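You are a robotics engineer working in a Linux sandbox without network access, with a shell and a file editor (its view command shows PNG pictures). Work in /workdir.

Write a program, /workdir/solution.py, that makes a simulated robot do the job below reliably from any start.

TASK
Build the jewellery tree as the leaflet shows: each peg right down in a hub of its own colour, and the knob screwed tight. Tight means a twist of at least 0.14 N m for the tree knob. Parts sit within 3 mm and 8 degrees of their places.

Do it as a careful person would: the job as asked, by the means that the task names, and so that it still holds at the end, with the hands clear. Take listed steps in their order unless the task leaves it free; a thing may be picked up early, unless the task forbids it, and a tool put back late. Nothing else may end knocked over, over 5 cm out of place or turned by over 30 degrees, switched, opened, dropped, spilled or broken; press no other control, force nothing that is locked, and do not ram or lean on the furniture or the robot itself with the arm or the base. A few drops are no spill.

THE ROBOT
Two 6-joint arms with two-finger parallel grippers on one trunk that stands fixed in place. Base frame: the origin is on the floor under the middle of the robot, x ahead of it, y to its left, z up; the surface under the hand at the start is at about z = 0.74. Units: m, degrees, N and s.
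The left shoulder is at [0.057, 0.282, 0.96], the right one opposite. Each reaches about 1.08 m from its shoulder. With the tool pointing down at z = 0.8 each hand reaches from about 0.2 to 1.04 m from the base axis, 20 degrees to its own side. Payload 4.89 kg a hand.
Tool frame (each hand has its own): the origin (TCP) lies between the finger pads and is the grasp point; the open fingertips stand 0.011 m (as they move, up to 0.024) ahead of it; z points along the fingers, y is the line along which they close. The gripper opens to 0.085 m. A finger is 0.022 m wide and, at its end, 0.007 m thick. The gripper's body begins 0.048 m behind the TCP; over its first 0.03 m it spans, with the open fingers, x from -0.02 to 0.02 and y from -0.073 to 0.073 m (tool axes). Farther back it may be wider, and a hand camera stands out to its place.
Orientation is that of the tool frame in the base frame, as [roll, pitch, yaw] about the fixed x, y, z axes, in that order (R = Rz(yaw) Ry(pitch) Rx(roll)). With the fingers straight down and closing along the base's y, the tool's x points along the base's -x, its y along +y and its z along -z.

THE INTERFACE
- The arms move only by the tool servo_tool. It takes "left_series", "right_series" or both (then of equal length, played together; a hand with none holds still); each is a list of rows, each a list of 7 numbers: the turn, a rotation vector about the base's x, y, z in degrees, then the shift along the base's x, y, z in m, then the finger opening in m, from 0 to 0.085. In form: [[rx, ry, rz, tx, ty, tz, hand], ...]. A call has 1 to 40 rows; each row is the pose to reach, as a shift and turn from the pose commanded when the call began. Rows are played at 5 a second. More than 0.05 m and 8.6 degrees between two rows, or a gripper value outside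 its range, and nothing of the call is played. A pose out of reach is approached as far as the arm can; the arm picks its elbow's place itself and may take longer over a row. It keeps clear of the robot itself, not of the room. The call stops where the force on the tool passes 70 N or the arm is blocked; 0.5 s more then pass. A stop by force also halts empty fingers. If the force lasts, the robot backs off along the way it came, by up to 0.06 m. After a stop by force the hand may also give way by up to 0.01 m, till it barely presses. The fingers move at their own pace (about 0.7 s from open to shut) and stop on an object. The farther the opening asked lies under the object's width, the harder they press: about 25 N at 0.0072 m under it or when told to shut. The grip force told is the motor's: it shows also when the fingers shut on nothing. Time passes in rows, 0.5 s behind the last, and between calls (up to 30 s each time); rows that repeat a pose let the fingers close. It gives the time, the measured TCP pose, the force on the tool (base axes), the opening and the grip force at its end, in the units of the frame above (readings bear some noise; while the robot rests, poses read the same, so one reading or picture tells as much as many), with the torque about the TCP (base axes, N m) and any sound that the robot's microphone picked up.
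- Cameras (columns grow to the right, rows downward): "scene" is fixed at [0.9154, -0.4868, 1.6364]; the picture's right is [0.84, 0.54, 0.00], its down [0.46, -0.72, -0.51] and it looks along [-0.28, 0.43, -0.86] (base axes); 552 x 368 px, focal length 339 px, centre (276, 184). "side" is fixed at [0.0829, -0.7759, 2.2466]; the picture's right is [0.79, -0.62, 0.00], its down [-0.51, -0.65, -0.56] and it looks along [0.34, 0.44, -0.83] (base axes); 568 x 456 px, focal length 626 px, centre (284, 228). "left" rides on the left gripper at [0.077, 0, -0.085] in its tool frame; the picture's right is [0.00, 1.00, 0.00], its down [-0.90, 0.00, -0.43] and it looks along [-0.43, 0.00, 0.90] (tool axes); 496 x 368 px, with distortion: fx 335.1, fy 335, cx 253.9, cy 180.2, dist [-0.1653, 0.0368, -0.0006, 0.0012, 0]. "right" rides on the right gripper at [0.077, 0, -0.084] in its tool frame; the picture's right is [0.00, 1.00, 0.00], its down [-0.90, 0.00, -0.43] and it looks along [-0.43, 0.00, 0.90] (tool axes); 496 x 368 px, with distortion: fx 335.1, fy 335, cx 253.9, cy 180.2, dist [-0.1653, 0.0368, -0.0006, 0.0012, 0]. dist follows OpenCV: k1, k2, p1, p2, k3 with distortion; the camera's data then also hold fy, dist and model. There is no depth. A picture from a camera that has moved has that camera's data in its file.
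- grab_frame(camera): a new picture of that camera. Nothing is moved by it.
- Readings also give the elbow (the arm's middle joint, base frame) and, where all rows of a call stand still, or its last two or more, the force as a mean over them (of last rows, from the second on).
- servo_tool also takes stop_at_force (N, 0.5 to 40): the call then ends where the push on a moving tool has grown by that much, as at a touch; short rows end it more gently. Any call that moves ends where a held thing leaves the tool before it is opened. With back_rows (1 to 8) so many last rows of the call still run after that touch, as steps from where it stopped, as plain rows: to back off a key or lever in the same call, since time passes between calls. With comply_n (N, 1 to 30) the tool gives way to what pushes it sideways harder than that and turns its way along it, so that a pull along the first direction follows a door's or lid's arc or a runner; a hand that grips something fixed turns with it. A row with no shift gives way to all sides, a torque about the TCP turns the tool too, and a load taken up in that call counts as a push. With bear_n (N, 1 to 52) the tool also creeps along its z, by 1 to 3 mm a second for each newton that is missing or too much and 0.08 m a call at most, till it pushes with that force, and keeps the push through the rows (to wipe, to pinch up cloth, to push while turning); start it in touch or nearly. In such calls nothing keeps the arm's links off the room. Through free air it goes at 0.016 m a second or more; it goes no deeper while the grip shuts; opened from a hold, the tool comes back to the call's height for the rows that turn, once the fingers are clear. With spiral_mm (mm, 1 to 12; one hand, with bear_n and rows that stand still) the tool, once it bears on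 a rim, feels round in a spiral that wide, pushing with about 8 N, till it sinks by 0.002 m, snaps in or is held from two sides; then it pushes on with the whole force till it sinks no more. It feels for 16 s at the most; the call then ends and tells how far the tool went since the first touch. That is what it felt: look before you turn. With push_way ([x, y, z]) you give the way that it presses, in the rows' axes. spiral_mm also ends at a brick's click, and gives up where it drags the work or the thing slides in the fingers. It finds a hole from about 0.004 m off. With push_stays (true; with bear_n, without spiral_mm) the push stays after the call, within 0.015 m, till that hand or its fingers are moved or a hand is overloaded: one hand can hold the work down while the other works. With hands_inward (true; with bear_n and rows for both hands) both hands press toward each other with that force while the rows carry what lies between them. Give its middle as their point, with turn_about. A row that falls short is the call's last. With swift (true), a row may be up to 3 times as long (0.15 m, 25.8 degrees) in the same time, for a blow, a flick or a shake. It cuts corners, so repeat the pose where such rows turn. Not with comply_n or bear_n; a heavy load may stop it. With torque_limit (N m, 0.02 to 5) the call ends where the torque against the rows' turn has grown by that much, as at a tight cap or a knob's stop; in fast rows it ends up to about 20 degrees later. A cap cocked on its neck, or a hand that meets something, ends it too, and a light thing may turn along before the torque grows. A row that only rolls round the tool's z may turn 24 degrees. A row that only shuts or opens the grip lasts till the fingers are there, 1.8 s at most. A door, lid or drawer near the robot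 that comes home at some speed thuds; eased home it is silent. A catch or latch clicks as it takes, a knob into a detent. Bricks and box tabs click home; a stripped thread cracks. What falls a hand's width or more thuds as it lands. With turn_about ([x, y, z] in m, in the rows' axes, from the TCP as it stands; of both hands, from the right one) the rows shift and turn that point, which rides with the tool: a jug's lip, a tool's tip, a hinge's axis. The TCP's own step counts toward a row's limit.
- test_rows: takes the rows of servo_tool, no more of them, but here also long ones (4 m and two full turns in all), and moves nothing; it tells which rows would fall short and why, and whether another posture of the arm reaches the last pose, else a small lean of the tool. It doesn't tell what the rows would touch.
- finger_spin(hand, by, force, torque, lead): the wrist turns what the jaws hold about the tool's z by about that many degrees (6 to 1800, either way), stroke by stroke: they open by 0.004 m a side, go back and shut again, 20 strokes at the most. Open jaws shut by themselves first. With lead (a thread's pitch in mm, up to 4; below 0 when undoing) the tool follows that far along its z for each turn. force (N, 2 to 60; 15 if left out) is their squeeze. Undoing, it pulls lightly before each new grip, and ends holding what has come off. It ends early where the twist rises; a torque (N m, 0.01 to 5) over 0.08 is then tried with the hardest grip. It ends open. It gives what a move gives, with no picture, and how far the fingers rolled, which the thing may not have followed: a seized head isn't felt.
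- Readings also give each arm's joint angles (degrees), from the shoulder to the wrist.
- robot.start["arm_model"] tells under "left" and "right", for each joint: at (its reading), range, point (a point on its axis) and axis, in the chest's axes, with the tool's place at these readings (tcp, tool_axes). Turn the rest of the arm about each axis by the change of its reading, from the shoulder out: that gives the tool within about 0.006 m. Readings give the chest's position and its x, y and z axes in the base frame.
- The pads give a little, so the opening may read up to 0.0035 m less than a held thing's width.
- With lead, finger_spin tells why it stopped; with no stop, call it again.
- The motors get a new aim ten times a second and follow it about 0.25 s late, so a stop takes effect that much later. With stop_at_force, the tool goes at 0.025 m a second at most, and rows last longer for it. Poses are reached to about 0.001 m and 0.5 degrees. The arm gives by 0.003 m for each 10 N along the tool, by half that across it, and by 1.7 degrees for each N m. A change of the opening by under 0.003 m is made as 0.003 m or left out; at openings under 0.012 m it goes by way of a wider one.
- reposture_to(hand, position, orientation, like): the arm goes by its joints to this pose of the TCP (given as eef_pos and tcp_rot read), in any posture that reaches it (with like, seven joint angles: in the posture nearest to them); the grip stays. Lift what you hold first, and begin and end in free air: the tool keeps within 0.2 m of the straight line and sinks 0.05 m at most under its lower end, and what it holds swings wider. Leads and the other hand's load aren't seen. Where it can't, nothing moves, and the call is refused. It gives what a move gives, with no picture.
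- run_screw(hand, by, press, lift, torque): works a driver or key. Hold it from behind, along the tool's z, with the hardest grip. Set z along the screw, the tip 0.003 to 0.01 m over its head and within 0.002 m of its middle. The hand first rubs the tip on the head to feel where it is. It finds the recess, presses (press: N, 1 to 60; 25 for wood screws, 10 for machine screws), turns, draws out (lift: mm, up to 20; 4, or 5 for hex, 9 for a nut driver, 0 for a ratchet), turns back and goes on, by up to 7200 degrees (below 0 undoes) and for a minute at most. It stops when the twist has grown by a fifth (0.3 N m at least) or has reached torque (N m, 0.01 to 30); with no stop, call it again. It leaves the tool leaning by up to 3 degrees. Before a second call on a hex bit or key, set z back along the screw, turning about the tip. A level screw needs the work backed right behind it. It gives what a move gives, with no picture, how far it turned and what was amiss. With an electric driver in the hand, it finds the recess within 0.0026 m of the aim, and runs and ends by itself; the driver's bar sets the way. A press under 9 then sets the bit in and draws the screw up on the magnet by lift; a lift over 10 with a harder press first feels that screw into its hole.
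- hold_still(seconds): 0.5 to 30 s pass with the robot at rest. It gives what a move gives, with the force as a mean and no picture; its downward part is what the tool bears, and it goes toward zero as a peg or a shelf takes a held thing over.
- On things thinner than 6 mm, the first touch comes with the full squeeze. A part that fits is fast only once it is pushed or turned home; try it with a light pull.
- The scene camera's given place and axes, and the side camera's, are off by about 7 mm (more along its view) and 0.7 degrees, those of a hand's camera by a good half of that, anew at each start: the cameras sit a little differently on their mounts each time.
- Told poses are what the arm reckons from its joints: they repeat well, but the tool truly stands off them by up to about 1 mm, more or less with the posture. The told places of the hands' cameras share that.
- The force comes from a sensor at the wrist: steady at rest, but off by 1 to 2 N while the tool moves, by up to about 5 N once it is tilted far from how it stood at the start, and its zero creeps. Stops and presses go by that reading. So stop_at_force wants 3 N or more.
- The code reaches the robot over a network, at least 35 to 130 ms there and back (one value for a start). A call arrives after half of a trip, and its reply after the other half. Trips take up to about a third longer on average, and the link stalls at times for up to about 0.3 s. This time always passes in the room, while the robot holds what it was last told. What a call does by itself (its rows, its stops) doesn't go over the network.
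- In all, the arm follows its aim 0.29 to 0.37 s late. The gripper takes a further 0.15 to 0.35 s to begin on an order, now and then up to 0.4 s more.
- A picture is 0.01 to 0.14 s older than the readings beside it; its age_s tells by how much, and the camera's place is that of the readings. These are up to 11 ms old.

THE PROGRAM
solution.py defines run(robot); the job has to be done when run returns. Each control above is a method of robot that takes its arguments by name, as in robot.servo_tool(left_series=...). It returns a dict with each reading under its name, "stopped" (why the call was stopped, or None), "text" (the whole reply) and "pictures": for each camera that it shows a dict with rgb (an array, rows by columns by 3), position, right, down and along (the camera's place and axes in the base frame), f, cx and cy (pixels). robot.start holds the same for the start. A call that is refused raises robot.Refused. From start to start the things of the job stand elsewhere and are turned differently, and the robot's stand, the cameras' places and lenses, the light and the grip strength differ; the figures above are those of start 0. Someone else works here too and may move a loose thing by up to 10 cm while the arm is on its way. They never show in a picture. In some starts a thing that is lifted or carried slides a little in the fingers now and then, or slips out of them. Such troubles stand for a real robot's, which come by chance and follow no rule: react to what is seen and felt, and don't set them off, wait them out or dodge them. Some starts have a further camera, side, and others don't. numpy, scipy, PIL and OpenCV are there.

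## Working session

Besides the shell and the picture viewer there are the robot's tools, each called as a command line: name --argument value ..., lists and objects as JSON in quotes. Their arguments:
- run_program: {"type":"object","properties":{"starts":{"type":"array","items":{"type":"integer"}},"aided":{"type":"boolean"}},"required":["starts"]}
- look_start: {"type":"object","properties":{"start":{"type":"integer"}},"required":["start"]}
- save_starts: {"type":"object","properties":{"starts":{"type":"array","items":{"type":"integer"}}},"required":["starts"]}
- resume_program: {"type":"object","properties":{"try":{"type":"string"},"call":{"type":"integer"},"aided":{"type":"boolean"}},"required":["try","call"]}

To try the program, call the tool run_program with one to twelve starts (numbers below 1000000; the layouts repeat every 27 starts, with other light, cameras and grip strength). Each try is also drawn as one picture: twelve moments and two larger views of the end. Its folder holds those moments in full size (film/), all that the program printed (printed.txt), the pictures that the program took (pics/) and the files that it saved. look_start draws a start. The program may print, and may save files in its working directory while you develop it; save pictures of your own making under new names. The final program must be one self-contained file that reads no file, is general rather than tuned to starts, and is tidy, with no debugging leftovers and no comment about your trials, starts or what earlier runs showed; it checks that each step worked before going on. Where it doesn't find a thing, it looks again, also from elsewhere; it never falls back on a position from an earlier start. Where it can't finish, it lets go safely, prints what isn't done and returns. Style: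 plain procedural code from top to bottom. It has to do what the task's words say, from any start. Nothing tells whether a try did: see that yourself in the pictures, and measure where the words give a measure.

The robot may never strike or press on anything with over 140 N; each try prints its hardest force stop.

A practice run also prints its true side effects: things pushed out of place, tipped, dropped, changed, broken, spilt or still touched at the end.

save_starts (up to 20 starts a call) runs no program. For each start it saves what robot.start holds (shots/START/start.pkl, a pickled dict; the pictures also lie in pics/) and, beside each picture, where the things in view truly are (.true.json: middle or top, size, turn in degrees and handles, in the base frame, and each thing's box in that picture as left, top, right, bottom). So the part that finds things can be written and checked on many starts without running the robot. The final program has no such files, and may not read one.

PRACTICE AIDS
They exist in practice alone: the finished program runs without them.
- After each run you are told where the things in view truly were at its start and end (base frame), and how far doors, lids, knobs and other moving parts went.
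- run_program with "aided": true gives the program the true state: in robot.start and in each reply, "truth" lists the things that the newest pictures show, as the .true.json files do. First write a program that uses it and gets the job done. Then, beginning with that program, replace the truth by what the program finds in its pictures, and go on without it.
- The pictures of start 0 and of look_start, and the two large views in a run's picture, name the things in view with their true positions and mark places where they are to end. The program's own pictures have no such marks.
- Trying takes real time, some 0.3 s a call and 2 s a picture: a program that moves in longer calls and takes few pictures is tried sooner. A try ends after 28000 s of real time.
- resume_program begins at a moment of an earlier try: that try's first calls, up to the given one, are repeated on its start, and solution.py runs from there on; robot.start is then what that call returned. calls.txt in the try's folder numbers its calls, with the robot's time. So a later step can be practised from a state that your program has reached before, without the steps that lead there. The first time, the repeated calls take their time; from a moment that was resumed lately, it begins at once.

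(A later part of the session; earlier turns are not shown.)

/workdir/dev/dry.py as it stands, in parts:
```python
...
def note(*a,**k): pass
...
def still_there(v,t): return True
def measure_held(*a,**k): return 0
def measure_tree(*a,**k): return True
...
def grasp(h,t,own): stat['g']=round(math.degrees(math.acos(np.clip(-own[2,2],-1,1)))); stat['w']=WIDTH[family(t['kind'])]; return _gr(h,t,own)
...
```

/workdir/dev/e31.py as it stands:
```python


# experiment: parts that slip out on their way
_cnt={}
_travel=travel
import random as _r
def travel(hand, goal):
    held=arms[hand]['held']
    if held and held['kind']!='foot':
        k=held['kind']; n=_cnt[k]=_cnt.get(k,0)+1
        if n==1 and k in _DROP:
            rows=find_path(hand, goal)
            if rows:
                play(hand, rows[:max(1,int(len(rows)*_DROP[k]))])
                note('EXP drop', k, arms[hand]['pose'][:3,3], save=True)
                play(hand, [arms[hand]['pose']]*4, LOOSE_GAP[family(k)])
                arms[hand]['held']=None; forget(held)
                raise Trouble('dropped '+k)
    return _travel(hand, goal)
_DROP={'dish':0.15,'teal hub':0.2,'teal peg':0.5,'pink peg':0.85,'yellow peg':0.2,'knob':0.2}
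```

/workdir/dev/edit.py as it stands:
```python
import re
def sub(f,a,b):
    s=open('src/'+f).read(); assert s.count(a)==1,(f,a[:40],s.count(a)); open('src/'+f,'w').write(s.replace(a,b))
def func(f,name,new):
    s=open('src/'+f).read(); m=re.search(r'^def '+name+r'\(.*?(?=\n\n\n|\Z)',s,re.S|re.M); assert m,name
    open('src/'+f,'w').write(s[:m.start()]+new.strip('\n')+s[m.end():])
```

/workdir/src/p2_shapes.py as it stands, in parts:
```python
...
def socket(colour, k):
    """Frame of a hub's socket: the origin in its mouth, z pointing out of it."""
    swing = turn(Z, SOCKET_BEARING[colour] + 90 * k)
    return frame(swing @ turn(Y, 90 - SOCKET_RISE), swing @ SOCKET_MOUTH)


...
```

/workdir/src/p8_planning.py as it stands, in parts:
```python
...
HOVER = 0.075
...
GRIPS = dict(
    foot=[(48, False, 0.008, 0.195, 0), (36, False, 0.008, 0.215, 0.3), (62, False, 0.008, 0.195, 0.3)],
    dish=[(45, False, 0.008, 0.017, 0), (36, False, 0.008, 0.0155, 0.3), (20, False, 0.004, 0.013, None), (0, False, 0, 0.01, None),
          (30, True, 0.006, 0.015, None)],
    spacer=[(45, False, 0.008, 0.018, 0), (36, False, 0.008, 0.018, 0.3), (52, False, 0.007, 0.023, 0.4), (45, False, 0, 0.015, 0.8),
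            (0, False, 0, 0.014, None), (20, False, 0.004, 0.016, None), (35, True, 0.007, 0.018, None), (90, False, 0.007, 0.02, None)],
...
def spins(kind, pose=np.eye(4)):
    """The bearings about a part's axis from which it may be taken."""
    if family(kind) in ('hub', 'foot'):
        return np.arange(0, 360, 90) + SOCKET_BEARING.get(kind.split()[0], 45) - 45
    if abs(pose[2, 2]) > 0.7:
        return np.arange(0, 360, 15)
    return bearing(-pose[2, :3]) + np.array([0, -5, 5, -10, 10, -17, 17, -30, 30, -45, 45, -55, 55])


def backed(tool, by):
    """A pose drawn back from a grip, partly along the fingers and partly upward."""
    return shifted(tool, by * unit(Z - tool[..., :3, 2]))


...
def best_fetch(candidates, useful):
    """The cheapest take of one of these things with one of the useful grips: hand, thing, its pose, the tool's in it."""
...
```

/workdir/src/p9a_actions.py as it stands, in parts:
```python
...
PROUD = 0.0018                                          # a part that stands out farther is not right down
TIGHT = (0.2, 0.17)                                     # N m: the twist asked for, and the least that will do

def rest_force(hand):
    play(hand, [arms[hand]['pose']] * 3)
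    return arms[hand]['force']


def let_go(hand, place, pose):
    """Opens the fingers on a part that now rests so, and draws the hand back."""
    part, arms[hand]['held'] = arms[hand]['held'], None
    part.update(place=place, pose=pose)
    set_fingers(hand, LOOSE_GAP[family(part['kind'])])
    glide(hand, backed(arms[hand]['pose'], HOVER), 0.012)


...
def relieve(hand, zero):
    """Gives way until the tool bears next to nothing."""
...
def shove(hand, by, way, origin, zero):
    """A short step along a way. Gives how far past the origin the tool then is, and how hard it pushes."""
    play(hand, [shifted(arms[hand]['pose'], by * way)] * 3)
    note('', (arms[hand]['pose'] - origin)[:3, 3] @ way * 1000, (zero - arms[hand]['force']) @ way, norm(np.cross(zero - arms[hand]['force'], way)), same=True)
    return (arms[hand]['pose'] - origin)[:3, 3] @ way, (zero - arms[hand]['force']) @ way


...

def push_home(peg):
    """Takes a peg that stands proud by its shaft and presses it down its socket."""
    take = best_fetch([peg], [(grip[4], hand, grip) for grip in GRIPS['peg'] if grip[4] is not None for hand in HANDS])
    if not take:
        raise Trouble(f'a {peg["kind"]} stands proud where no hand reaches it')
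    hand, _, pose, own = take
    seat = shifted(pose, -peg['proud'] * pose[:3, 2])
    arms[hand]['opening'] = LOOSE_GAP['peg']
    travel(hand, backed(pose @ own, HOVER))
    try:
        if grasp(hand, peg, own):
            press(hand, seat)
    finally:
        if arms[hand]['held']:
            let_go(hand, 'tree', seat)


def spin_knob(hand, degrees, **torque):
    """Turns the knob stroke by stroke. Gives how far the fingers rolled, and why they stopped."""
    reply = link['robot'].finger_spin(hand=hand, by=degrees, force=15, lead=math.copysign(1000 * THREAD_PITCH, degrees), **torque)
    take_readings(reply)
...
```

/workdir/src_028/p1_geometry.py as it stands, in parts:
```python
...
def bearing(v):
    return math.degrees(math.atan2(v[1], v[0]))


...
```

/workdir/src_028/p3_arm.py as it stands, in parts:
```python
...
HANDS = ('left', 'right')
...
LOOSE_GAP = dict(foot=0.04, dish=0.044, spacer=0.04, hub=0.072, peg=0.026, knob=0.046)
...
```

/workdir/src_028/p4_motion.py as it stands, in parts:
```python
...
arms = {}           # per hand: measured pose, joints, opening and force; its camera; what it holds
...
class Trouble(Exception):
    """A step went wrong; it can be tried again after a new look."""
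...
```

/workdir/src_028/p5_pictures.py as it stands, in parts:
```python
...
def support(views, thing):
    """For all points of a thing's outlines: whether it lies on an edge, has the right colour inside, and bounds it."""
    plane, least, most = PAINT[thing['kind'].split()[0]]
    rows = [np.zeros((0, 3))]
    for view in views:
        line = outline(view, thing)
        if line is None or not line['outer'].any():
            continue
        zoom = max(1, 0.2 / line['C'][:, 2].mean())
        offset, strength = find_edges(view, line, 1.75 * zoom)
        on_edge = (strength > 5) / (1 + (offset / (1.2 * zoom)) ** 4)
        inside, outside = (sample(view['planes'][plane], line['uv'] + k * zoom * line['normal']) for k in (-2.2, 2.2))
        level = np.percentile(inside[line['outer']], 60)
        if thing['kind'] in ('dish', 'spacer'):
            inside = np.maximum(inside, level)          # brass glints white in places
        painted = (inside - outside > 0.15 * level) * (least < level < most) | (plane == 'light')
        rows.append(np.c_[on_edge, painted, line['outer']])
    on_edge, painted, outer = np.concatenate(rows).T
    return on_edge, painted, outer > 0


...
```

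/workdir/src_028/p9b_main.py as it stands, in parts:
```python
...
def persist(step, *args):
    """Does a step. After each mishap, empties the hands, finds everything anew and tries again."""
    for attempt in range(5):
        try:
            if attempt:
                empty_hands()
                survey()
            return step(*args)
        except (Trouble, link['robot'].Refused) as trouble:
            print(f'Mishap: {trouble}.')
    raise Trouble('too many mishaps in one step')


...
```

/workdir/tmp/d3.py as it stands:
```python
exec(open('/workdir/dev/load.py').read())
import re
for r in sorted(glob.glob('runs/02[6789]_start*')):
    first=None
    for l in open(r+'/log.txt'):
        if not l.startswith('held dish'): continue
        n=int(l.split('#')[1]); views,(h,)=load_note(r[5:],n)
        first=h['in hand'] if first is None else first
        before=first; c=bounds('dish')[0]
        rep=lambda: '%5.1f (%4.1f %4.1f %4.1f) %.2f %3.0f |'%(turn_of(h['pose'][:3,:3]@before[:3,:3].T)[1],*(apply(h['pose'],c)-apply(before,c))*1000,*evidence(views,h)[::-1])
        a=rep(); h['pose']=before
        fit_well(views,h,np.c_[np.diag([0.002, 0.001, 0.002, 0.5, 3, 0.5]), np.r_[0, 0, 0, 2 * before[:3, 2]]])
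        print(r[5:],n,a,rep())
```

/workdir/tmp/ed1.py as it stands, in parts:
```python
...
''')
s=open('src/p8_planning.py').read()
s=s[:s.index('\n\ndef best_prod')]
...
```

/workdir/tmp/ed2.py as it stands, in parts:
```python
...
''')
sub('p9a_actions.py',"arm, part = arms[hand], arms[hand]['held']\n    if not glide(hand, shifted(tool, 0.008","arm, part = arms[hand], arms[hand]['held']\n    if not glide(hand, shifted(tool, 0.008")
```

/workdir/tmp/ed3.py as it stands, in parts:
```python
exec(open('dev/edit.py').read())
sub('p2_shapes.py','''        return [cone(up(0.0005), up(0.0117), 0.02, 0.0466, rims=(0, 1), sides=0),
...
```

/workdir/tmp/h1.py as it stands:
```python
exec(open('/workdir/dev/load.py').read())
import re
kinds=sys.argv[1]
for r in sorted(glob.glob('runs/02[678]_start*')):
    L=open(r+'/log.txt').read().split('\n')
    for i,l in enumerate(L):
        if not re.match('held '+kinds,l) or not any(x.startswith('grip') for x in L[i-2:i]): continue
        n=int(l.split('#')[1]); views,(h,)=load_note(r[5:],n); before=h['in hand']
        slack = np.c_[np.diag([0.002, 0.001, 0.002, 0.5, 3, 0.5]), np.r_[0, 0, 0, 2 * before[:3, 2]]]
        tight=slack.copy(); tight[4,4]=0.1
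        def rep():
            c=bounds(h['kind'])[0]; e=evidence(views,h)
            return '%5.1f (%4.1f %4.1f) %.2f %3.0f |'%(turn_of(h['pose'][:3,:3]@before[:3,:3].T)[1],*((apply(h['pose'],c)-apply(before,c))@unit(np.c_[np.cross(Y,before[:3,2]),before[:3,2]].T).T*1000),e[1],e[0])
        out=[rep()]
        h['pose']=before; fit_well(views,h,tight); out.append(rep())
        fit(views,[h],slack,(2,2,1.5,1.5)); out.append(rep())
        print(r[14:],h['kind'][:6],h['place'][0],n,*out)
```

View /workdir/tmp/a.png

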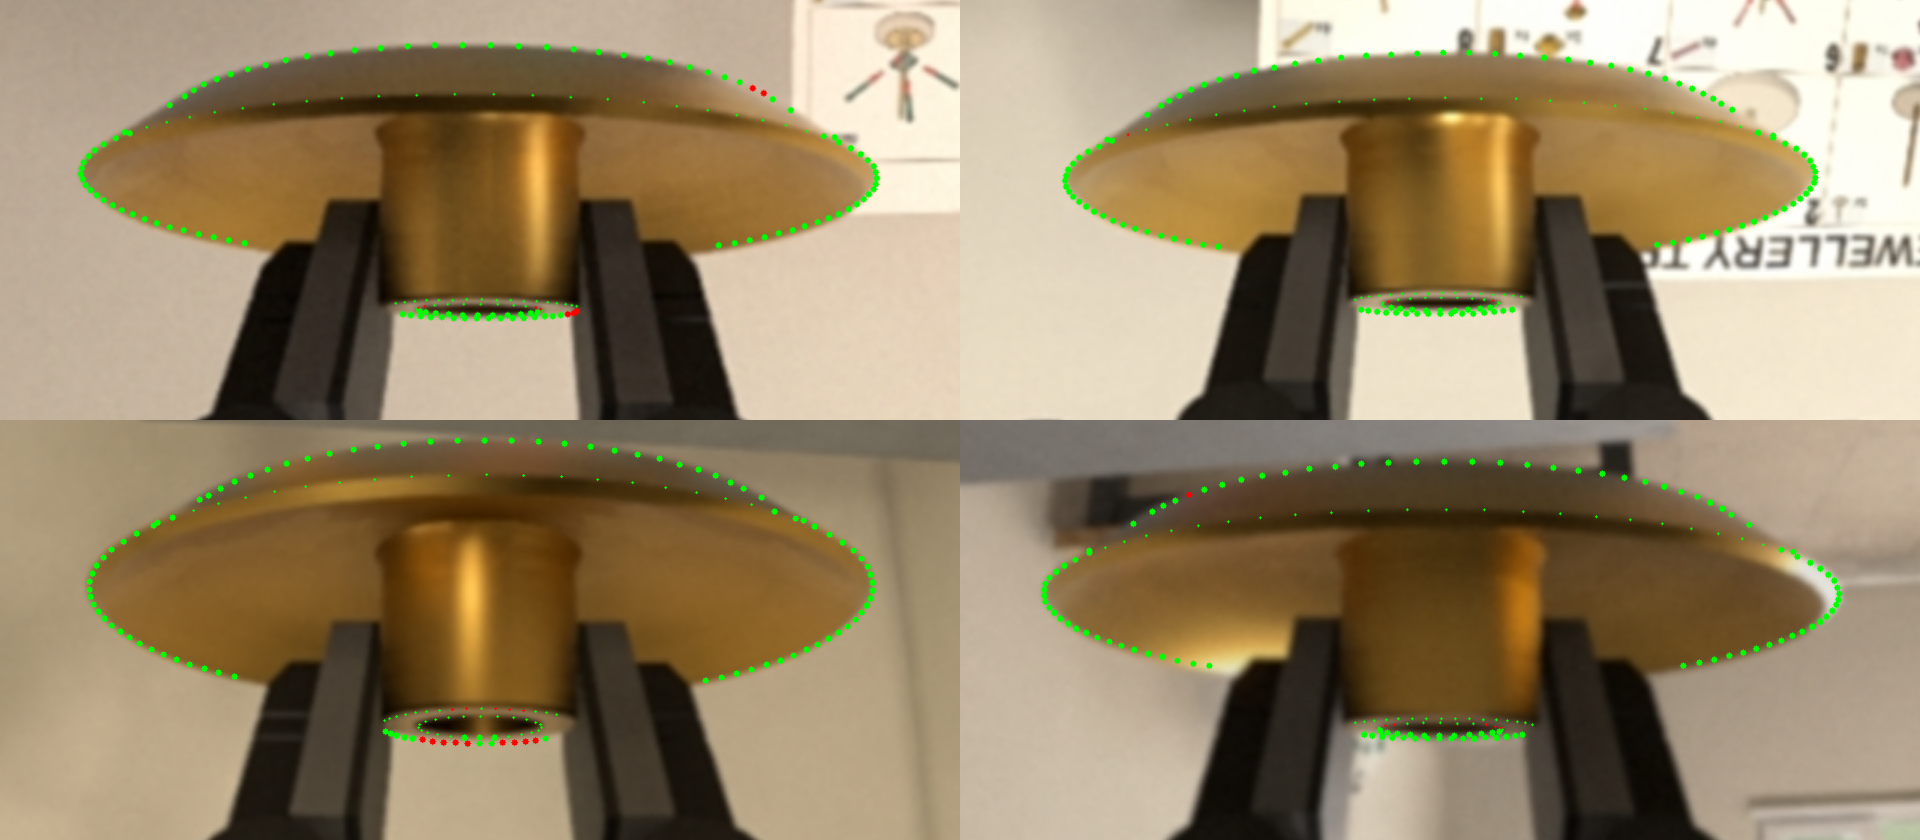

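```bash
cd /workdir && cat > tmp/ed4.py <<'E'
exec(open('dev/edit.py').read())
sub('p5_pictures.py','''        if thing['kind'] in ('dish', 'spacer'):
            inside = np.maximum(inside, level)          # brass glints white in places
        painted = (inside - outside > 0.15 * level) * (least < level < most) | (plane == 'light')
''','''        inside = np.maximum(inside, level) if brass else inside
        painted = (inside - outside > 0.15 * level) * (least < level < most) | any_colour
''')
sub('p5_pictures.py','''    rows = [np.zeros((0, 3))]
    for view in views:
        line = outline''','''    brass = thing['kind'] in ('dish', 'spacer')         # it glints white in places, and in the hand it mirrors the room
    any_colour = plane == 'light' or brass and thing['place'] in HANDS
    rows = [np.zeros((0, 3))]
    for view in views:
        line = outline''')
E
python tmp/ed4.py; python tmp/d3.py > tmp/o1.txt & python tmp/h1.py spacer > tmp/o2.txt; wait; cat tmp/o1.txt tmp/o2.txt
```

```text
026_start32 6  -0.0 (-0.6 -0.4 -1.4) 0.94 126 |   0.0 (-0.5 -0.4 -1.4) 0.94 126 |
026_start34 6  -0.4 (-0.6  0.1 -1.3) 0.93 123 |  -0.3 (-0.5  0.1 -1.4) 0.93 123 |
026_start40 6   0.2 (-0.3  0.2 -1.1) 0.94 128 |   0.2 (-0.3  0.2 -1.2) 0.94 128 |
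026_start50 9  -0.4 (-0.8  0.6 -1.3) 0.90 115 |  -0.4 (-0.8  0.6 -1.4) 0.90 114 |
026_start51 6  -0.1 (-1.2 -0.7 -1.0) 0.91 119 |  -0.1 (-1.1 -0.7 -1.1) 0.92 119 |
027_start30 6  -0.2 (-1.0  1.0 -0.8) 0.92 121 |   0.0 (-0.8  1.0 -0.9) 0.92 121 |
027_start31 6  -3.1 ( 0.0  1.4  1.1) 0.92 117 |  -3.0 ( 0.2  1.4  1.0) 0.92 118 |
027_start53 6   0.1 (-0.5  0.1 -1.2) 0.93 122 |   0.2 (-0.4  0.1 -1.3) 0.93 122 |
027_start61 6  -1.1 ( 0.2  1.1 -1.2) 0.83  94 |  -1.0 ( 0.4  1.0 -1.4) 0.82  91 |
027_start61 9  -0.7 (-0.4  0.5 -0.2) 0.88 112 |  -0.5 (-0.1  0.5 -0.5) 0.89 112 |
027_start78 6   0.0 (-0.7 -1.0 -1.3) 0.94 125 |   0.1 (-0.6 -1.0 -1.4) 0.94 125 |
028_start15 6   0.4 (-0.9 -0.1 -0.8) 0.93 120 |   0.4 (-0.8 -0.1 -0.8) 0.93 119 |
028_start2 6   5.3 ( 4.6 -2.0 -6.0) 0.75  84 |   0.5 (-0.7  0.9 -0.7) 0.88 115 |
028_start2 8   0.4 (-0.6 -0.8 -1.2) 0.92 123 |   0.4 (-0.5 -0.8 -1.3) 0.91 121 |
028_start2 10   0.4 (-0.5 -0.7 -1.3) 0.93 125 |   0.4 (-0.5 -0.7 -1.4) 0.92 124 |
029_start15 6  -0.6 (-1.6 -0.1 -0.5) 0.91 111 |   0.4 (-1.0 -0.1 -1.1) 0.92 119 |
029_start2 6   4.8 ( 3.6 -1.3 -4.7) 0.75  83 |   0.6 (-0.5  0.7 -0.8) 0.89 115 |
029_start2 8   0.4 (-0.5 -1.0 -1.4) 0.92 122 |   0.3 (-0.6 -1.0 -1.4) 0.93 125 |
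029_start2 10   6.1 (-0.1 -1.0  0.2) 0.68  56 |   0.6 (-0.2  0.8 -0.6) 0.89 115 |
32 spacer r 22   0.5 (-0.9  0.8) 0.98  94 |   0.0 (-0.9  0.8) 0.98  94 |   0.5 (-0.9  0.8) 0.98  94 |
32 spacer r 76   0.1 (-0.6  1.1) 0.98  97 |   0.0 (-0.6  1.1) 0.98  96 |   0.1 (-0.6  1.1) 0.98  98 |
32 spacer l 109   0.3 (-0.0 -0.9) 0.98  91 |   0.0 ( 0.0 -0.9) 0.98  91 |   0.2 (-0.0 -0.9) 0.98  91 |
34 spacer l 11  -0.6 (-0.6  1.3) 0.98  96 |  -0.0 (-0.5  1.3) 0.98  73 |  -0.6 (-0.6  1.3) 0.98  96 |
34 spacer l 52  -0.8 (-1.8  1.0) 0.91  82 |   0.0 (-2.2  1.4) 0.91  57 |  -0.8 (-3.1  1.5) 0.90  80 |
40 spacer r 11   2.4 (-1.7 -0.1) 0.92  82 |  -0.0 (-0.5 -0.5) 0.95  76 |  -0.9 (-0.4 -0.5) 0.96  76 |
40 spacer r 51   2.0 (-0.4  0.8) 0.99  92 |   0.0 (-0.1  0.8) 0.97  81 |   1.9 (-0.4  0.8) 0.99  92 |
40 spacer r 84   1.9 (-1.0  0.6) 0.97  89 |   0.0 (-0.8  0.6) 0.96  76 |   1.8 (-1.0  0.6) 0.97  89 |
50 spacer l 14   1.6 (-1.6  1.1) 0.98  95 |   0.0 (-1.4  1.1) 0.95  88 |   1.5 (-1.6  1.2) 0.98  95 |
50 spacer l 54   0.6 (-0.7  1.3) 0.98  92 |   0.0 (-0.8  1.3) 0.98  91 |   0.3 (-0.7  1.3) 0.98  91 |
50 spacer r 87   0.9 (-0.0  0.9) 0.99  96 |   0.0 ( 0.0  0.9) 0.98  93 |   0.8 (-0.0  0.9) 0.99  96 |
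51 spacer r 11   1.1 (-1.3  0.9) 0.98  91 |   0.0 (-1.1  0.8) 0.96  84 |   0.8 (-1.3  0.9) 0.97  90 |
51 spacer r 58   1.9 (-1.3  1.1) 0.91  81 |   0.0 (-1.1  1.0) 0.91  78 |   1.8 (-1.4  1.1) 0.91  81 |
51 spacer r 94   1.8 ( 0.0  1.5) 0.98  94 |   0.0 ( 0.7  1.4) 0.96  84 |   1.8 ( 0.0  1.5) 0.98  94 |
30 spacer l 11   0.6 (-1.2  1.2) 0.98  92 |   0.0 (-1.1  1.2) 0.98  93 |   0.6 (-1.2  1.2) 0.98  92 |
30 spacer l 52   0.9 (-1.2  0.8) 0.99  93 |   0.1 (-1.1  0.8) 0.99  93 |   0.9 (-1.2  0.8) 0.99  93 |
30 spacer l 89   0.8 (-0.9  1.0) 0.99  95 |   0.0 (-0.7  1.0) 0.98  94 |   0.8 (-0.9  1.0) 0.99  95 |
31 spacer l 11   0.9 (-0.4  0.9) 0.96  92 |   0.0 (-0.2  0.8) 0.95  89 |   1.0 (-0.5  0.9) 0.96  92 |
31 spacer l 51   0.9 ( 0.7  0.3) 0.93  84 |  -0.0 ( 0.2  0.5) 0.95  89 |  -0.8 ( 0.1  0.5) 0.94  85 |
31 spacer r 84   3.2 ( 1.8  0.7) 0.88  70 |   0.0 ( 2.3  0.6) 0.85  60 |   3.1 ( 1.8  0.8) 0.82  60 |
53 spacer r 11   2.0 ( 0.1  0.7) 0.98  93 |   0.0 ( 0.4  0.6) 0.96  84 |   2.0 ( 0.1  0.7) 0.98  93 |
53 spacer l 49   0.3 (-0.5  1.3) 0.95  76 |   0.0 (-0.4  1.3) 0.95  75 |   0.2 (-0.5  1.3) 0.95  75 |
53 spacer r 82   2.3 ( 1.2  0.6) 0.91  77 |   0.0 ( 1.2  0.5) 0.91  68 |   2.3 ( 1.3  0.6) 0.91  77 |
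61 spacer r 14   1.2 (-0.9  1.4) 0.95  87 |   0.0 (-0.7  1.3) 0.95  76 |   0.7 (-0.9  1.4) 0.92  82 |
61 spacer r 52   1.8 (-0.5  1.2) 0.98  96 |   0.0 (-0.3  1.2) 0.95  89 |   1.8 (-0.5  1.2) 0.98  96 |
61 spacer r 89   1.4 (-1.3  1.0) 0.96  87 |   0.0 (-1.3  1.1) 0.92  77 |   1.0 (-1.3  1.1) 0.95  85 |
78 spacer r 11   1.0 (-1.1  1.3) 0.99  92 |   0.0 (-0.9  1.3) 0.98  91 |   1.0 (-1.1  1.3) 0.99  92 |
78 spacer l 49   0.5 (-0.9  1.7) 0.99  92 |   0.0 (-0.8  1.7) 0.99  91 |   0.5 (-0.9  1.7) 0.99  92 |
78 spacer r 82   1.5 (-0.6  0.7) 0.98  96 |   0.0 (-0.4  0.7) 0.97  91 |   1.4 (-0.5  0.7) 0.99  98 |
15 spacer r 11   0.8 ( 0.1  1.5) 0.90  79 |   0.0 ( 0.2  1.5) 0.90  78 |   0.8 ( 0.1  1.5) 0.90  78 |
15 spacer l 47   5.0 ( 0.8  0.8) 0.90  76 |   0.0 (-1.1  1.8) 0.95  71 |   0.3 (-1.2  1.8) 0.95  71 |
15 spacer l 103   4.7 (-3.4  0.1) 0.92  82 |   0.0 (-2.0 -0.5) 0.97  73 |   0.6 (-2.2 -0.4) 0.97  72 |
15 spacer l 140   3.6 ( 1.7 -1.5) 0.91  79 |  -0.0 (-0.4 -0.6) 0.83  58 |  -0.5 (-0.2 -0.6) 0.84  58 |
2 spacer r 15   0.9 (-0.0  0.7) 0.95  89 |   0.0 ( 0.1  0.7) 0.94  86 |   0.8 ( 0.1  0.6) 0.95  90 |
2 spacer r 51   0.5 ( 0.0  1.1) 0.95  89 |   0.0 ( 0.1  1.1) 0.95  88 |   0.5 ( 0.2  1.1) 0.95  89 |
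2 spacer l 120   0.2 (-0.8  0.5) 0.99  97 |   0.0 (-0.7  0.5) 0.99  96 |   0.2 (-0.8  0.5) 0.99  97 |
```

```bash
cd /workdir && cat > tmp/ed5.py <<'E'
exec(open('dev/edit.py').read())
func('p9a_actions.py','push_home','''def push_home(peg):
    """Takes a peg that stands proud by its shaft and presses it down its socket."""
    take = best_fetch([peg], [(grip[4], hand, grip) for grip in GRIPS['peg'] if grip[4] is not None for hand in HANDS])
    if not take:
        raise Trouble(f'a {peg["kind"]} stands proud where no hand reaches it')
    hand, _, pose, own = take
    arms[hand]['opening'] = LOOSE_GAP['peg']
    travel(hand, backed(pose @ own, HOVER))
    if not grasp(hand, peg, own):
        return
    try:
        zero, origin, depth, push = rest_force(hand), arms[hand]['pose'], 0, 0
        while push < FIRM_PUSH and depth < peg['proud'] + 0.01:
            depth, push = shove(hand, 0.002, -pose[:3, 2], origin, zero)
        note('pushed home', peg['proud'] * 1000, depth * 1000, push)
        relieve(hand, zero)
    finally:
        if arms[hand]['held']:
            let_go(hand, 'tree', pose)
''')
sub('p9a_actions.py',"TIGHT = (0.2, 0.17) ","FIRM_PUSH = 18.0                                        # more than any peg's friction in its socket\nTIGHT = (0.2, 0.17) ")
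sub('p9b_main.py',"for attempt in range(5):","for attempt in range(8):")
E
python tmp/ed5.py; sed -i 's/^def measure_held(\*a,\*\*k): return 0/&\ndef register(*a): pass/' dev/dry.py; ./build.sh dev/e31.py; bash dev/dryall.sh 2>&1 | cut -c1-170 | tail -30
```

```text
0 [0.711 0.017] [0.711 0.017] 35s 2588 diL spL huR Sk t48L t48L t48L t57L spR huR p66L p66L p66L p66L spR huR y48R y48R y48R Sp y66R knL
1 [0.781 0.088] [0.66 0.06] 26s 2362 diR spR huR F14 t48L t48L t48L t48L spL huR p66L p66L p76L0.7 p76L0.7 spR huR y48R y48R y48R y57R0.6 knL
2 [ 0.597 -0.074] [ 0.597 -0.074] 29s 2065 diR spR huR t48L t48L t48L t48L spR huR p57L p66L p66L p66L spL huR y48R y48R y48R y48R knL
3 [0.796 0.08 ] [0.7  0.02] 42s 2864 diL spL huR F14 t48L t48L t48L t57L spL huR p76L0.6 p76L0.6 Sp p48L Sp p48L spR huR y48R y48R y48R Sp y66R Sk knR
4 [ 0.751 -0.139] [ 0.66 -0.02] 37s 2749 diL spL huR F14 Sk t48L t48L t48L t48L spL huR p66L p66L p66L Sp p48L spR huR y48R y48R Sp y48R Sp y48R knR
5 [0.844 0.055] [0.7  0.02] 30s 2528 diL spL huL F14 t57L t57L t48L t48L spR huR p76L0.6 p76L0.6 p76L0.8 Sp p48L spR huR y48R y48R y48R y48R0.8 knL
6 [ 0.719 -0.024] [ 0.719 -0.024] 28s 2258 diL spL huL t48L t48L t48L t57L1.0 spR huR p66L p57L p66L p57L spL huR y48R y48R y48R Sp y66R knL
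7 [0.787 0.166] [ 0.68 -0.08] 42s 2832 diR spL huL F55 t48L t57L t48L t57L0.6 spL huR p90L0.9 p90L1.2 Sp p57L Sp p66L spL huR y48R y48R y48R y48R Sk knL
8 [0.834 0.052] [0.66 0.06] 30s 2536 diL spL huR F14 t48L t48L t48L t48L spR huR p90L0.9 p76L0.6 p76L0.7 p76L1.3 spR huR y48R y48R y48R y66R knL
9 [0.79  0.097] [0.64 0.1 ] 34s 2340 diL spL huR F14 t48L t48L t48L t48L spR huR p66L p57L p57L p57L spR huR y48R y48R y48R y66R knL
10 [ 0.611 -0.034] [ 0.611 -0.034] 36s 2254 diR spR huR t48L t48L t48L t48L spR huR p66L p66L p66L p66L spR huR y48R y48R y48R y48R knL
11 [0.745 0.083] [0.64 0.08] 33s 2443 diR spL huR F14 t48L t48L t48L t48L spL huR p66L p66L p66L p66L spR huR y48R y48R y48R y57R knL
12 [0.85  0.067] [0.7  0.02] 25s 2323 diL spL huL F14 t48L t48L t48L t57L spL huR p66L p66L p66L p66L spR huR y48R y48R y48R Sp y66R knL
13 [ 0.854 -0.093] [ 0.7  -0.02] 29s 2436 diR spR huR F14 Sk t48L t48L t48L t48L0.9 spR huR p66L p76L0.6 p76L0.6 p76L0.7 spR huR y48R y48R y48R y57R knR
14 [ 0.835 -0.042] [0.62 0.06] 45s 2772 diR spL huR F55 Sk t48L t48L t48L Sp t48L spR huR p76L0.6 p76L0.7 p76L0.7 Sp p48L spR huR y48R y48R y48R Sp y57R knR
15 [0.542 0.052] [0.542 0.052] 32s 2171 diR spR huR t48L t48L t48L t48L spL huR p57L p57L p57L p57L spL huR y48L y48R y48R y48R knL
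16 [ 0.637 -0.04 ] [ 0.637 -0.04 ] 46s 2406 diL spR huR t48R t48L t48L t48L spR huR p90L0.9 p90L1.0 p76L0.7 p76L1.4 spL huR y48R y48R y48R y48R Sk knL
17 [0.685 0.049] [0.685 0.049] 34s 2561 diR spL huR t48L t48L t41L t41L spL huR p76L0.6 p76L0.6 p76L0.6 p76L0.7 spL huR y57R y48R y57R y57R0.6 Sk knL
18 [ 0.706 -0.03 ] [ 0.706 -0.03 ] 32s 2398 diR spL huL t48L t48L t48L t57L spR huR p48L p57L p66L p66L spR huR y48R y48R y48R Sp y48R knL
19 [ 0.58  -0.154] [ 0.58  -0.154] 31s 2309 diR spR huL t48L t48L t48L t48L spL huR p66L p76L0.6 p76L0.6 p76L1.3 spR huR y48R y48R y48R y57R knL
20 [ 0.759 -0.129] [ 0.68 -0.04] 29s 2479 diL spL huR F14 t48L t48L t48L t48L0.9 spL huR p66L p57L p66L p66L spR huR y48R y48R y48R y57R knL
21 [0.689 0.03 ] [0.689 0.03 ] 33s 2457 diR spR huL Sk t48L t48L t48L t48L spR huR p57L p57L p57L p57L spR huR y48R y48R y48R Sp y57R knL
22 [ 0.694 -0.014] [ 0.694 -0.014] 35s 2374 diL spR huR t48L t48L t48L t48L1.0 spR huL p48L p57L p57L p48L spL huR y48R y48R y48R y48R1.3 knL
23 [ 0.711 -0.09 ] [ 0.68 -0.04] 29s 2397 diL spL huR F14 Sk t48L t48L t48L t57L spL huR p66L p66L p66L p66L spR huR y48R y48R y48R y48R knR
24 [ 0.95  -0.032] [ 0.7  -0.02] 40s 2730 diR spL huL F14 t48L t48L t48L t48L1.1 spR huR p66L p66L p66L p66L spR huR y48R y57R Sp y48R Sp y48R1.5 knL
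25 [0.677 0.047] [0.677 0.047] 32s 2212 diR spR huR t48L t48L t48L t48L spL huR p57L p57L p66L p57L spL huR y48R y48R y48R y66R knL
26 [ 0.811 -0.043] [ 0.7  -0.02] 41s 2734 diL spR huR F14 t48L t48L t48L t57L0.7 spL huR p57L p57L p66L p66L spR huR y48R Sp y48R Sp y48R Sp y48R1.5 Sk knR
```

```bash
cd /workdir && cat > tmp/ed6.py <<'E'
exec(open('dev/edit.py').read())
sub('p8_planning.py',"    return bearing(-pose[2, :3]) + np.array([0, -5, 5, -10, 10, -17, 17, -30, 30, -45, 45, -55, 55])",
"""    rolls = [0, -5, 5, -10, 10, -17, 17, -30, 30] + ([-45, 45, -55, 55] if pose[2, 2] > 0.5 else [])
    return bearing(-pose[2, :3]) + np.array(rolls)""")
E
python tmp/ed6.py; ./build.sh dev/e31.py
```

```text
(no output)
```

run_program --starts '[7,20]'

```text
start 7: the program ran to its end; ended at 789 s after 422 calls; force stops 0; side effects: none; picture: runs/032_start7/film.png
truly, at the start (base frame, m): marble tree foot middle [0.787, 0.165, 0.874], turned 0.0 degrees; ring dish middle [0.952, -0.033, 0.752], turned 60.0 degrees; brass spacer middle [0.811, -0.016, 0.758], turned 163.0 degrees; teal tree peg middle [0.699, 0.43, 0.759], turned -71.0 degrees; teal tree peg middle [0.714, 0.388, 0.759], turned -71.0 degrees; teal tree peg middle [0.727, 0.351, 0.759], turned -71.0 degrees; teal tree peg middle [0.742, 0.309, 0.759], turned -71.0 degrees; teal tree hub middle [0.727, -0.044, 0.757], turned 156.0 degrees; brass spacer middle [0.663, -0.161, 0.758], turned 159.0 degrees; pink tree peg middle [0.897, 0.452, 0.759], turned -76.0 degrees; pink tree peg middle [0.907, 0.411, 0.759], turned -76.0 degrees; pink tree peg middle [0.918, 0.369, 0.759], turned -76.0 degrees; pink tree peg middle [0.928, 0.328, 0.759], turned -76.0 degrees; pink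 tree hub middle [0.892, -0.175, 0.757], turned 90.0 degrees; brass spacer middle [0.697, 0.021, 0.758], turned 110.0 degrees; yellow tree peg middle [0.64, -0.226, 0.759], turned -74.0 degrees
truly, at the end (base frame, m): marble tree foot middle [0.787, 0.165, 0.874], turned 0.0 degrees; ring dish middle [1.03, -0.107, 0.752], turned -32.0 degrees; brass spacer middle [0.811, -0.016, 0.758], turned 163.0 degrees; teal tree peg middle [0.699, 0.43, 0.759], turned -71.0 degrees; teal tree peg middle [0.714, 0.388, 0.759], turned -71.0 degrees; teal tree peg middle [0.727, 0.351, 0.759], turned -71.0 degrees; teal tree peg middle [0.742, 0.309, 0.759], turned -71.0 degrees; teal tree hub middle [0.727, -0.044, 0.757], turned 156.0 degrees; brass spacer middle [0.663, -0.161, 0.758], turned 159.0 degrees; pink tree peg middle [0.897, 0.452, 0.759], turned -76.0 degrees; pink tree peg middle [0.907, 0.411, 0.759], turned -76.0 degrees; pink tree peg middle [0.918, 0.369, 0.759], turned -76.0 degrees; pink tree peg middle [0.928, 0.328, 0.759], turned -76.0 degrees; pink tree hub middle [0.892, -0.175, 0.757], turned 90.0 degrees; brass spacer middle [0.697, 0.021, 0.758], turned 110.0 degrees; yellow tree peg middle [0.64, -0.226, 0.759], turned -74.0 degrees
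Mishap: dropped dish.
No good grip on the dish; looking again.
No good grip on the dish; looking again.
No good grip on the dish; looking again.
No good grip on the dish; looking again.
No good grip on the dish; looking again.
No good grip on the dish; looking again.
No good grip on the dish; looking again.
Mishap: no dish can be taken.
No good grip on the dish; looking again.
No good grip on the dish; looking again.
No good grip on the dish; looking again.
No good grip on the dish; looking again.
No good grip on the dish; looking again.
No good grip on the dish; looking again.
No good grip on the dish; looking again.
No good grip on the dish; looking again.
Mishap: no dish can be taken.
No good grip on the dish; looking again.
No good grip on the dish; looking again.
No good grip on the dish; looking again.
No good grip on the dish; looking again.
No good grip on the dish; looking again.
No good grip on the dish; looking again.
No good grip on the dish; looking again.
No good grip on the dish; looking again.
Mishap: no dish can be taken.
No good grip on the dish; looking again.
No good grip on the dish; looking again.
No good grip on the dish; looking again.
No good grip on the dish; looking again.
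No good grip on the dish; looking again.
No good grip on the dish; looking again.
No good grip on the dish; looking again.
No good grip on the dish; looking again.
Mishap: no dish can be taken.
No good grip on the dish; looking again.
No good grip on the dish; looking again.
No good grip on the dish; looking again.
Mishap: no dish can be taken.
Mishap: no dish can be taken.
Mishap: no dish can be taken.
Stopped: too many mishaps in one step. Not done: dish, spacer, teal hub, teal peg, teal peg, teal peg, teal peg, spacer, pink hub, pink peg, pink peg, pink peg, pink peg, spacer, yellow hub, yellow peg, yellow peg, yellow peg, yellow peg, knob.

start 20: the program ran to its end; ended at 1500 s after 742 calls; force stops 0; side effects: none; picture: runs/032_start20/film.png
truly, at the start (base frame, m): marble tree foot middle [0.759, -0.13, 0.874], turned -103.0 degrees; ring dish middle [0.615, 0.025, 0.752], turned 90.0 degrees; brass spacer middle [0.544, -0.235, 0.758], turned 179.0 degrees; teal tree peg middle [0.66, 0.291, 0.759], turned -112.0 degrees; teal tree peg middle [0.643, 0.25, 0.759], turned -112.0 degrees; teal tree peg middle [0.628, 0.213, 0.759], turned -112.0 degrees; teal tree peg middle [0.612, 0.172, 0.759], turned -112.0 degrees; teal tree hub middle [0.91, -0.225, 0.757], turned 17.0 degrees; brass spacer middle [0.587, -0.196, 0.758], turned -152.0 degrees; pink tree peg middle [0.779, 0.273, 0.759], turned -70.0 degrees; pink tree peg middle [0.793, 0.234, 0.759], turned -70.0 degrees; pink tree peg middle [0.808, 0.192, 0.759], turned -70.0 degrees; pink tree peg middle [0.822, 0.153, 0.759], turned -70.0 degrees; pink tree hub middle [0.834, -0.374, 0.757], turned 100.0 degrees; brass spacer middle [0.991, -0.119, 0.758],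 turned -62.0 degrees; yellow tree peg middle [0.613, -0.372, 0.759], turned -62.0 degrees
truly, at the end (base frame, m): marble tree foot middle [0.681, -0.043, 0.874], turned -104.0 degrees; ring dish middle [0.681, -0.043, 0.774], turned 73.0 degrees; brass spacer middle [0.682, -0.043, 0.804], turned 165.0 degrees; teal tree peg middle [0.711, -0.092, 0.867], turned -111.0 degrees; teal tree peg middle [0.651, 0.006, 0.867], turned 29.0 degrees; teal tree peg middle [0.73, -0.013, 0.867], turned -77.0 degrees; teal tree peg middle [0.632, -0.073, 0.867], turned 159.0 degrees; teal tree hub middle [0.681, -0.043, 0.839], turned -14.0 degrees; brass spacer middle [0.681, -0.043, 0.874], turned 105.0 degrees; pink tree peg middle [0.633, -0.031, 0.931], turned 67.0 degrees; pink tree peg middle [0.764, -0.135, 0.746], turned -56.0 degrees; pink tree peg middle [0.669, -0.091, 0.931], turned 174.0 degrees; pink tree peg middle [0.693, 0.004, 0.931], turned -43.0 degrees; pink tree hub middle [0.681, -0.043, 0.909], turned -104.0 degrees; brass spacer middle [0.991, -0.119, 0.758], turned -62.0 degrees; yellow tree peg middle [0.613, -0.372, 0.759], turned -62.0 degrees
Mishap: dropped dish.
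Mishap: dropped teal hub.
Mishap: dropped teal peg.
Mishap: dropped pink peg.
Mishap: no pink peg can be taken.
Mishap: no pink peg can be taken.
Mishap: no pink peg can be taken.
Mishap: no pink peg can be taken.
Mishap: no pink peg can be taken.
Mishap: no pink peg can be taken.
Mishap: no pink peg can be taken.
Mishap: no pink peg can be taken.
Stopped: too many mishaps in one step. Not done: pink peg, spacer, yellow hub, yellow peg, yellow peg, yellow peg, yellow peg, knob.
```

```bash
cd /workdir && sed -n '/EXP drop/,$p' runs/032_start7/log.txt | head -34 | cut -c1-190; echo; sed -n '/EXP drop pink/,$p' runs/032_start20/log.txt | grep -v "^socket\|^register\|^square" | head -16 | cut -c1-190
```

```text
EXP drop dish [0.9473 -0.0338 0.8794] #006
TROUBLE dropped dish 90.5 #007
tree foot [1.105 0.2177 -0.0739] [-0.0573 -0.0411 0.0276] 0.8424 #008
tree foot [-0.531 0.8168 -0.7126] [0.1196 -0.0637 0.0018] 0.9636 #009
square 0.9998 [0.7857 0.1662] 0.1898 -0.482 
on rod dish (0 0.3289 304) (-142 0.04475) 
survey ((dish 0.9646 [0.9942 -0.1197 0.7512] 0.9992 True)) () #010
step dish 132.8 #011
look dish [0.5773 0.2096 -0.5086] [0.14 0.04 2.15] 0.6854 #012
grip dish right True 0.0448 [1.6 0.4 1.8] 1 [-8.38 0 33.38] [0.7071 0 -0.7071] #013
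look dish [1.54 0.1 -0.22] [0.15 -0 1.99] 0.6644 #014
grip dish right True 0.0448 [1 0.9 2] 0.8 [-8.09 2.17 33.38] [0.683 -0.183 -0.7071] #015
look dish [1.55 -0.44 -0.2] [0.0015 -0.0651 -0.1876] 0.5931 #016
look dish [0.2881 0.2765 -0.34] [0.0406 0.0241 0.0188] 0.7204 #017
grip dish right True 0.0444 [0.8 1.3 0.5] 0.2 [-8.09 2.17 33.38] [0.683 -0.183 -0.7071] #018
look dish [1.46 0.63 -0.18] [0.0191 0.0538 0.0131] 0.7388 #019
grip dish right True 0.0444 [1.3 1.6 0.2] 0.4 [-8.38 0 33.38] [0.7071 0 -0.7071] #020
look dish [1.12 2.18 0.25] [-0.0126 0.0304 0.0093] 0.7501 #021
grip dish right True 0.0444 [2.8 1.8 0.3] 0.2 [-4.19 -7.25 33.38] [0.3536 0.6124 -0.7071] #022
look dish [1.4 -2.58 -0.07] [-0.013 0.036 0.0085] 0.7259 #023
grip dish right True 0.0444 [0.3 1.1 0.9] 0.5 [-7.25 4.19 33.38] [0.6124 -0.3536 -0.7071] #024
look dish [0.5 3.05 -0.05] [-0.032 0.0452 0.0185] 0.7526 #025
grip dish right True 0.0444 [2.5 1.6 0.8] 0.2 [-5.92 -5.92 33.38] [0.5 0.5 -0.7071] #026
TROUBLE no dish can be taken 213.6 #027
tree foot [1.054 0.1754 -0.1534] [-0.025 -0.023 0.0775] 0.8478 #028
tree foot [-0.934 0.7859 -0.5795] [0.1105 -0.0517 0.0018] 0.9691 #029
square 0.9998 [0.7855 0.1661] 0.1463 -0.2565 
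survey () () #030
step dish 255.6 #031
look dish [1.33 0.78 -0.12] [-0.059 -0.0239 0.1081] 0.832 #032
grip dish right True 0.0444 [2 1.4 1.8] 0.2 [-5.42 -1.45 34.24] [0.5678 0.1521 -0.809] #033
look dish [1.16 0.6632 0.0619] [-0.0589 -0.027 0.1039] 0.8222 #034
grip dish right True 0.0444 [1.6 1.1 0.9] 0.3 [-4.86 -2.81 34.24] [0.509 0.2939 -0.809] #035
look dish [0.02 1.92 0.08] [0.0023 -0.0722 0.0121] 0.7212 #036

EXP drop pink peg [0.7541 -0.0465 0.9892] #087
TROUBLE dropped pink peg 900.6 #088
tree foot [-0.74 -1.08 1.37] [-0.1928 0.0172 0.019] 0.816 #089
tree foot [-0.02 1.3 -1.02] [0.0225 0.0019 -0.0024] 0.9639 #090
tree pink hub [-0.4084 0.2966 -0.2602] [-0.01 0.04 1.65] 0.9564 #091
tier #092
survey ((pink peg 0.8312 [0.7639 -0.1325 0.7461] 0.02928 False)) () #093
step pink peg 950.5 #094
look pink peg [1.38 -0.78 -0.16] [0.0118 -0.0329 -0.0605] 0.9209 #095
grip pink peg left False 0.0097 [0.34 -1.04 -0.47] 41.8 [-18.03 0 52.51] [0.8387 -0 -0.5446] #096
held pink peg 3 [0.8599 0.1148 -0.3812] [-0.0627 0.7061 -0.0662] 0.9468 #097
tree pink hub [-0.39 -2.7 1.14] [0.0267 -0.0257 -0.2146] 0.898 #098
entry pink peg left 3 2.428e-05 0.1645 1.941 
0.7:0.9/1 2.1:2.4/1 3.4:3.5/1 5.0:3.5/1 8.5:4.7/1 12.1:4.6/1 14.3:5.0/2 16.9:4.7/1 17.0:7.1/1 17.5:12.7/1 pressed 4.559 17.47 12.74 
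step pink peg 1007 #099
look pink peg [-0.4424 0.0643 -0.0844] [0.0123 -0.0342 -0.2436] 0.9117 #100
```

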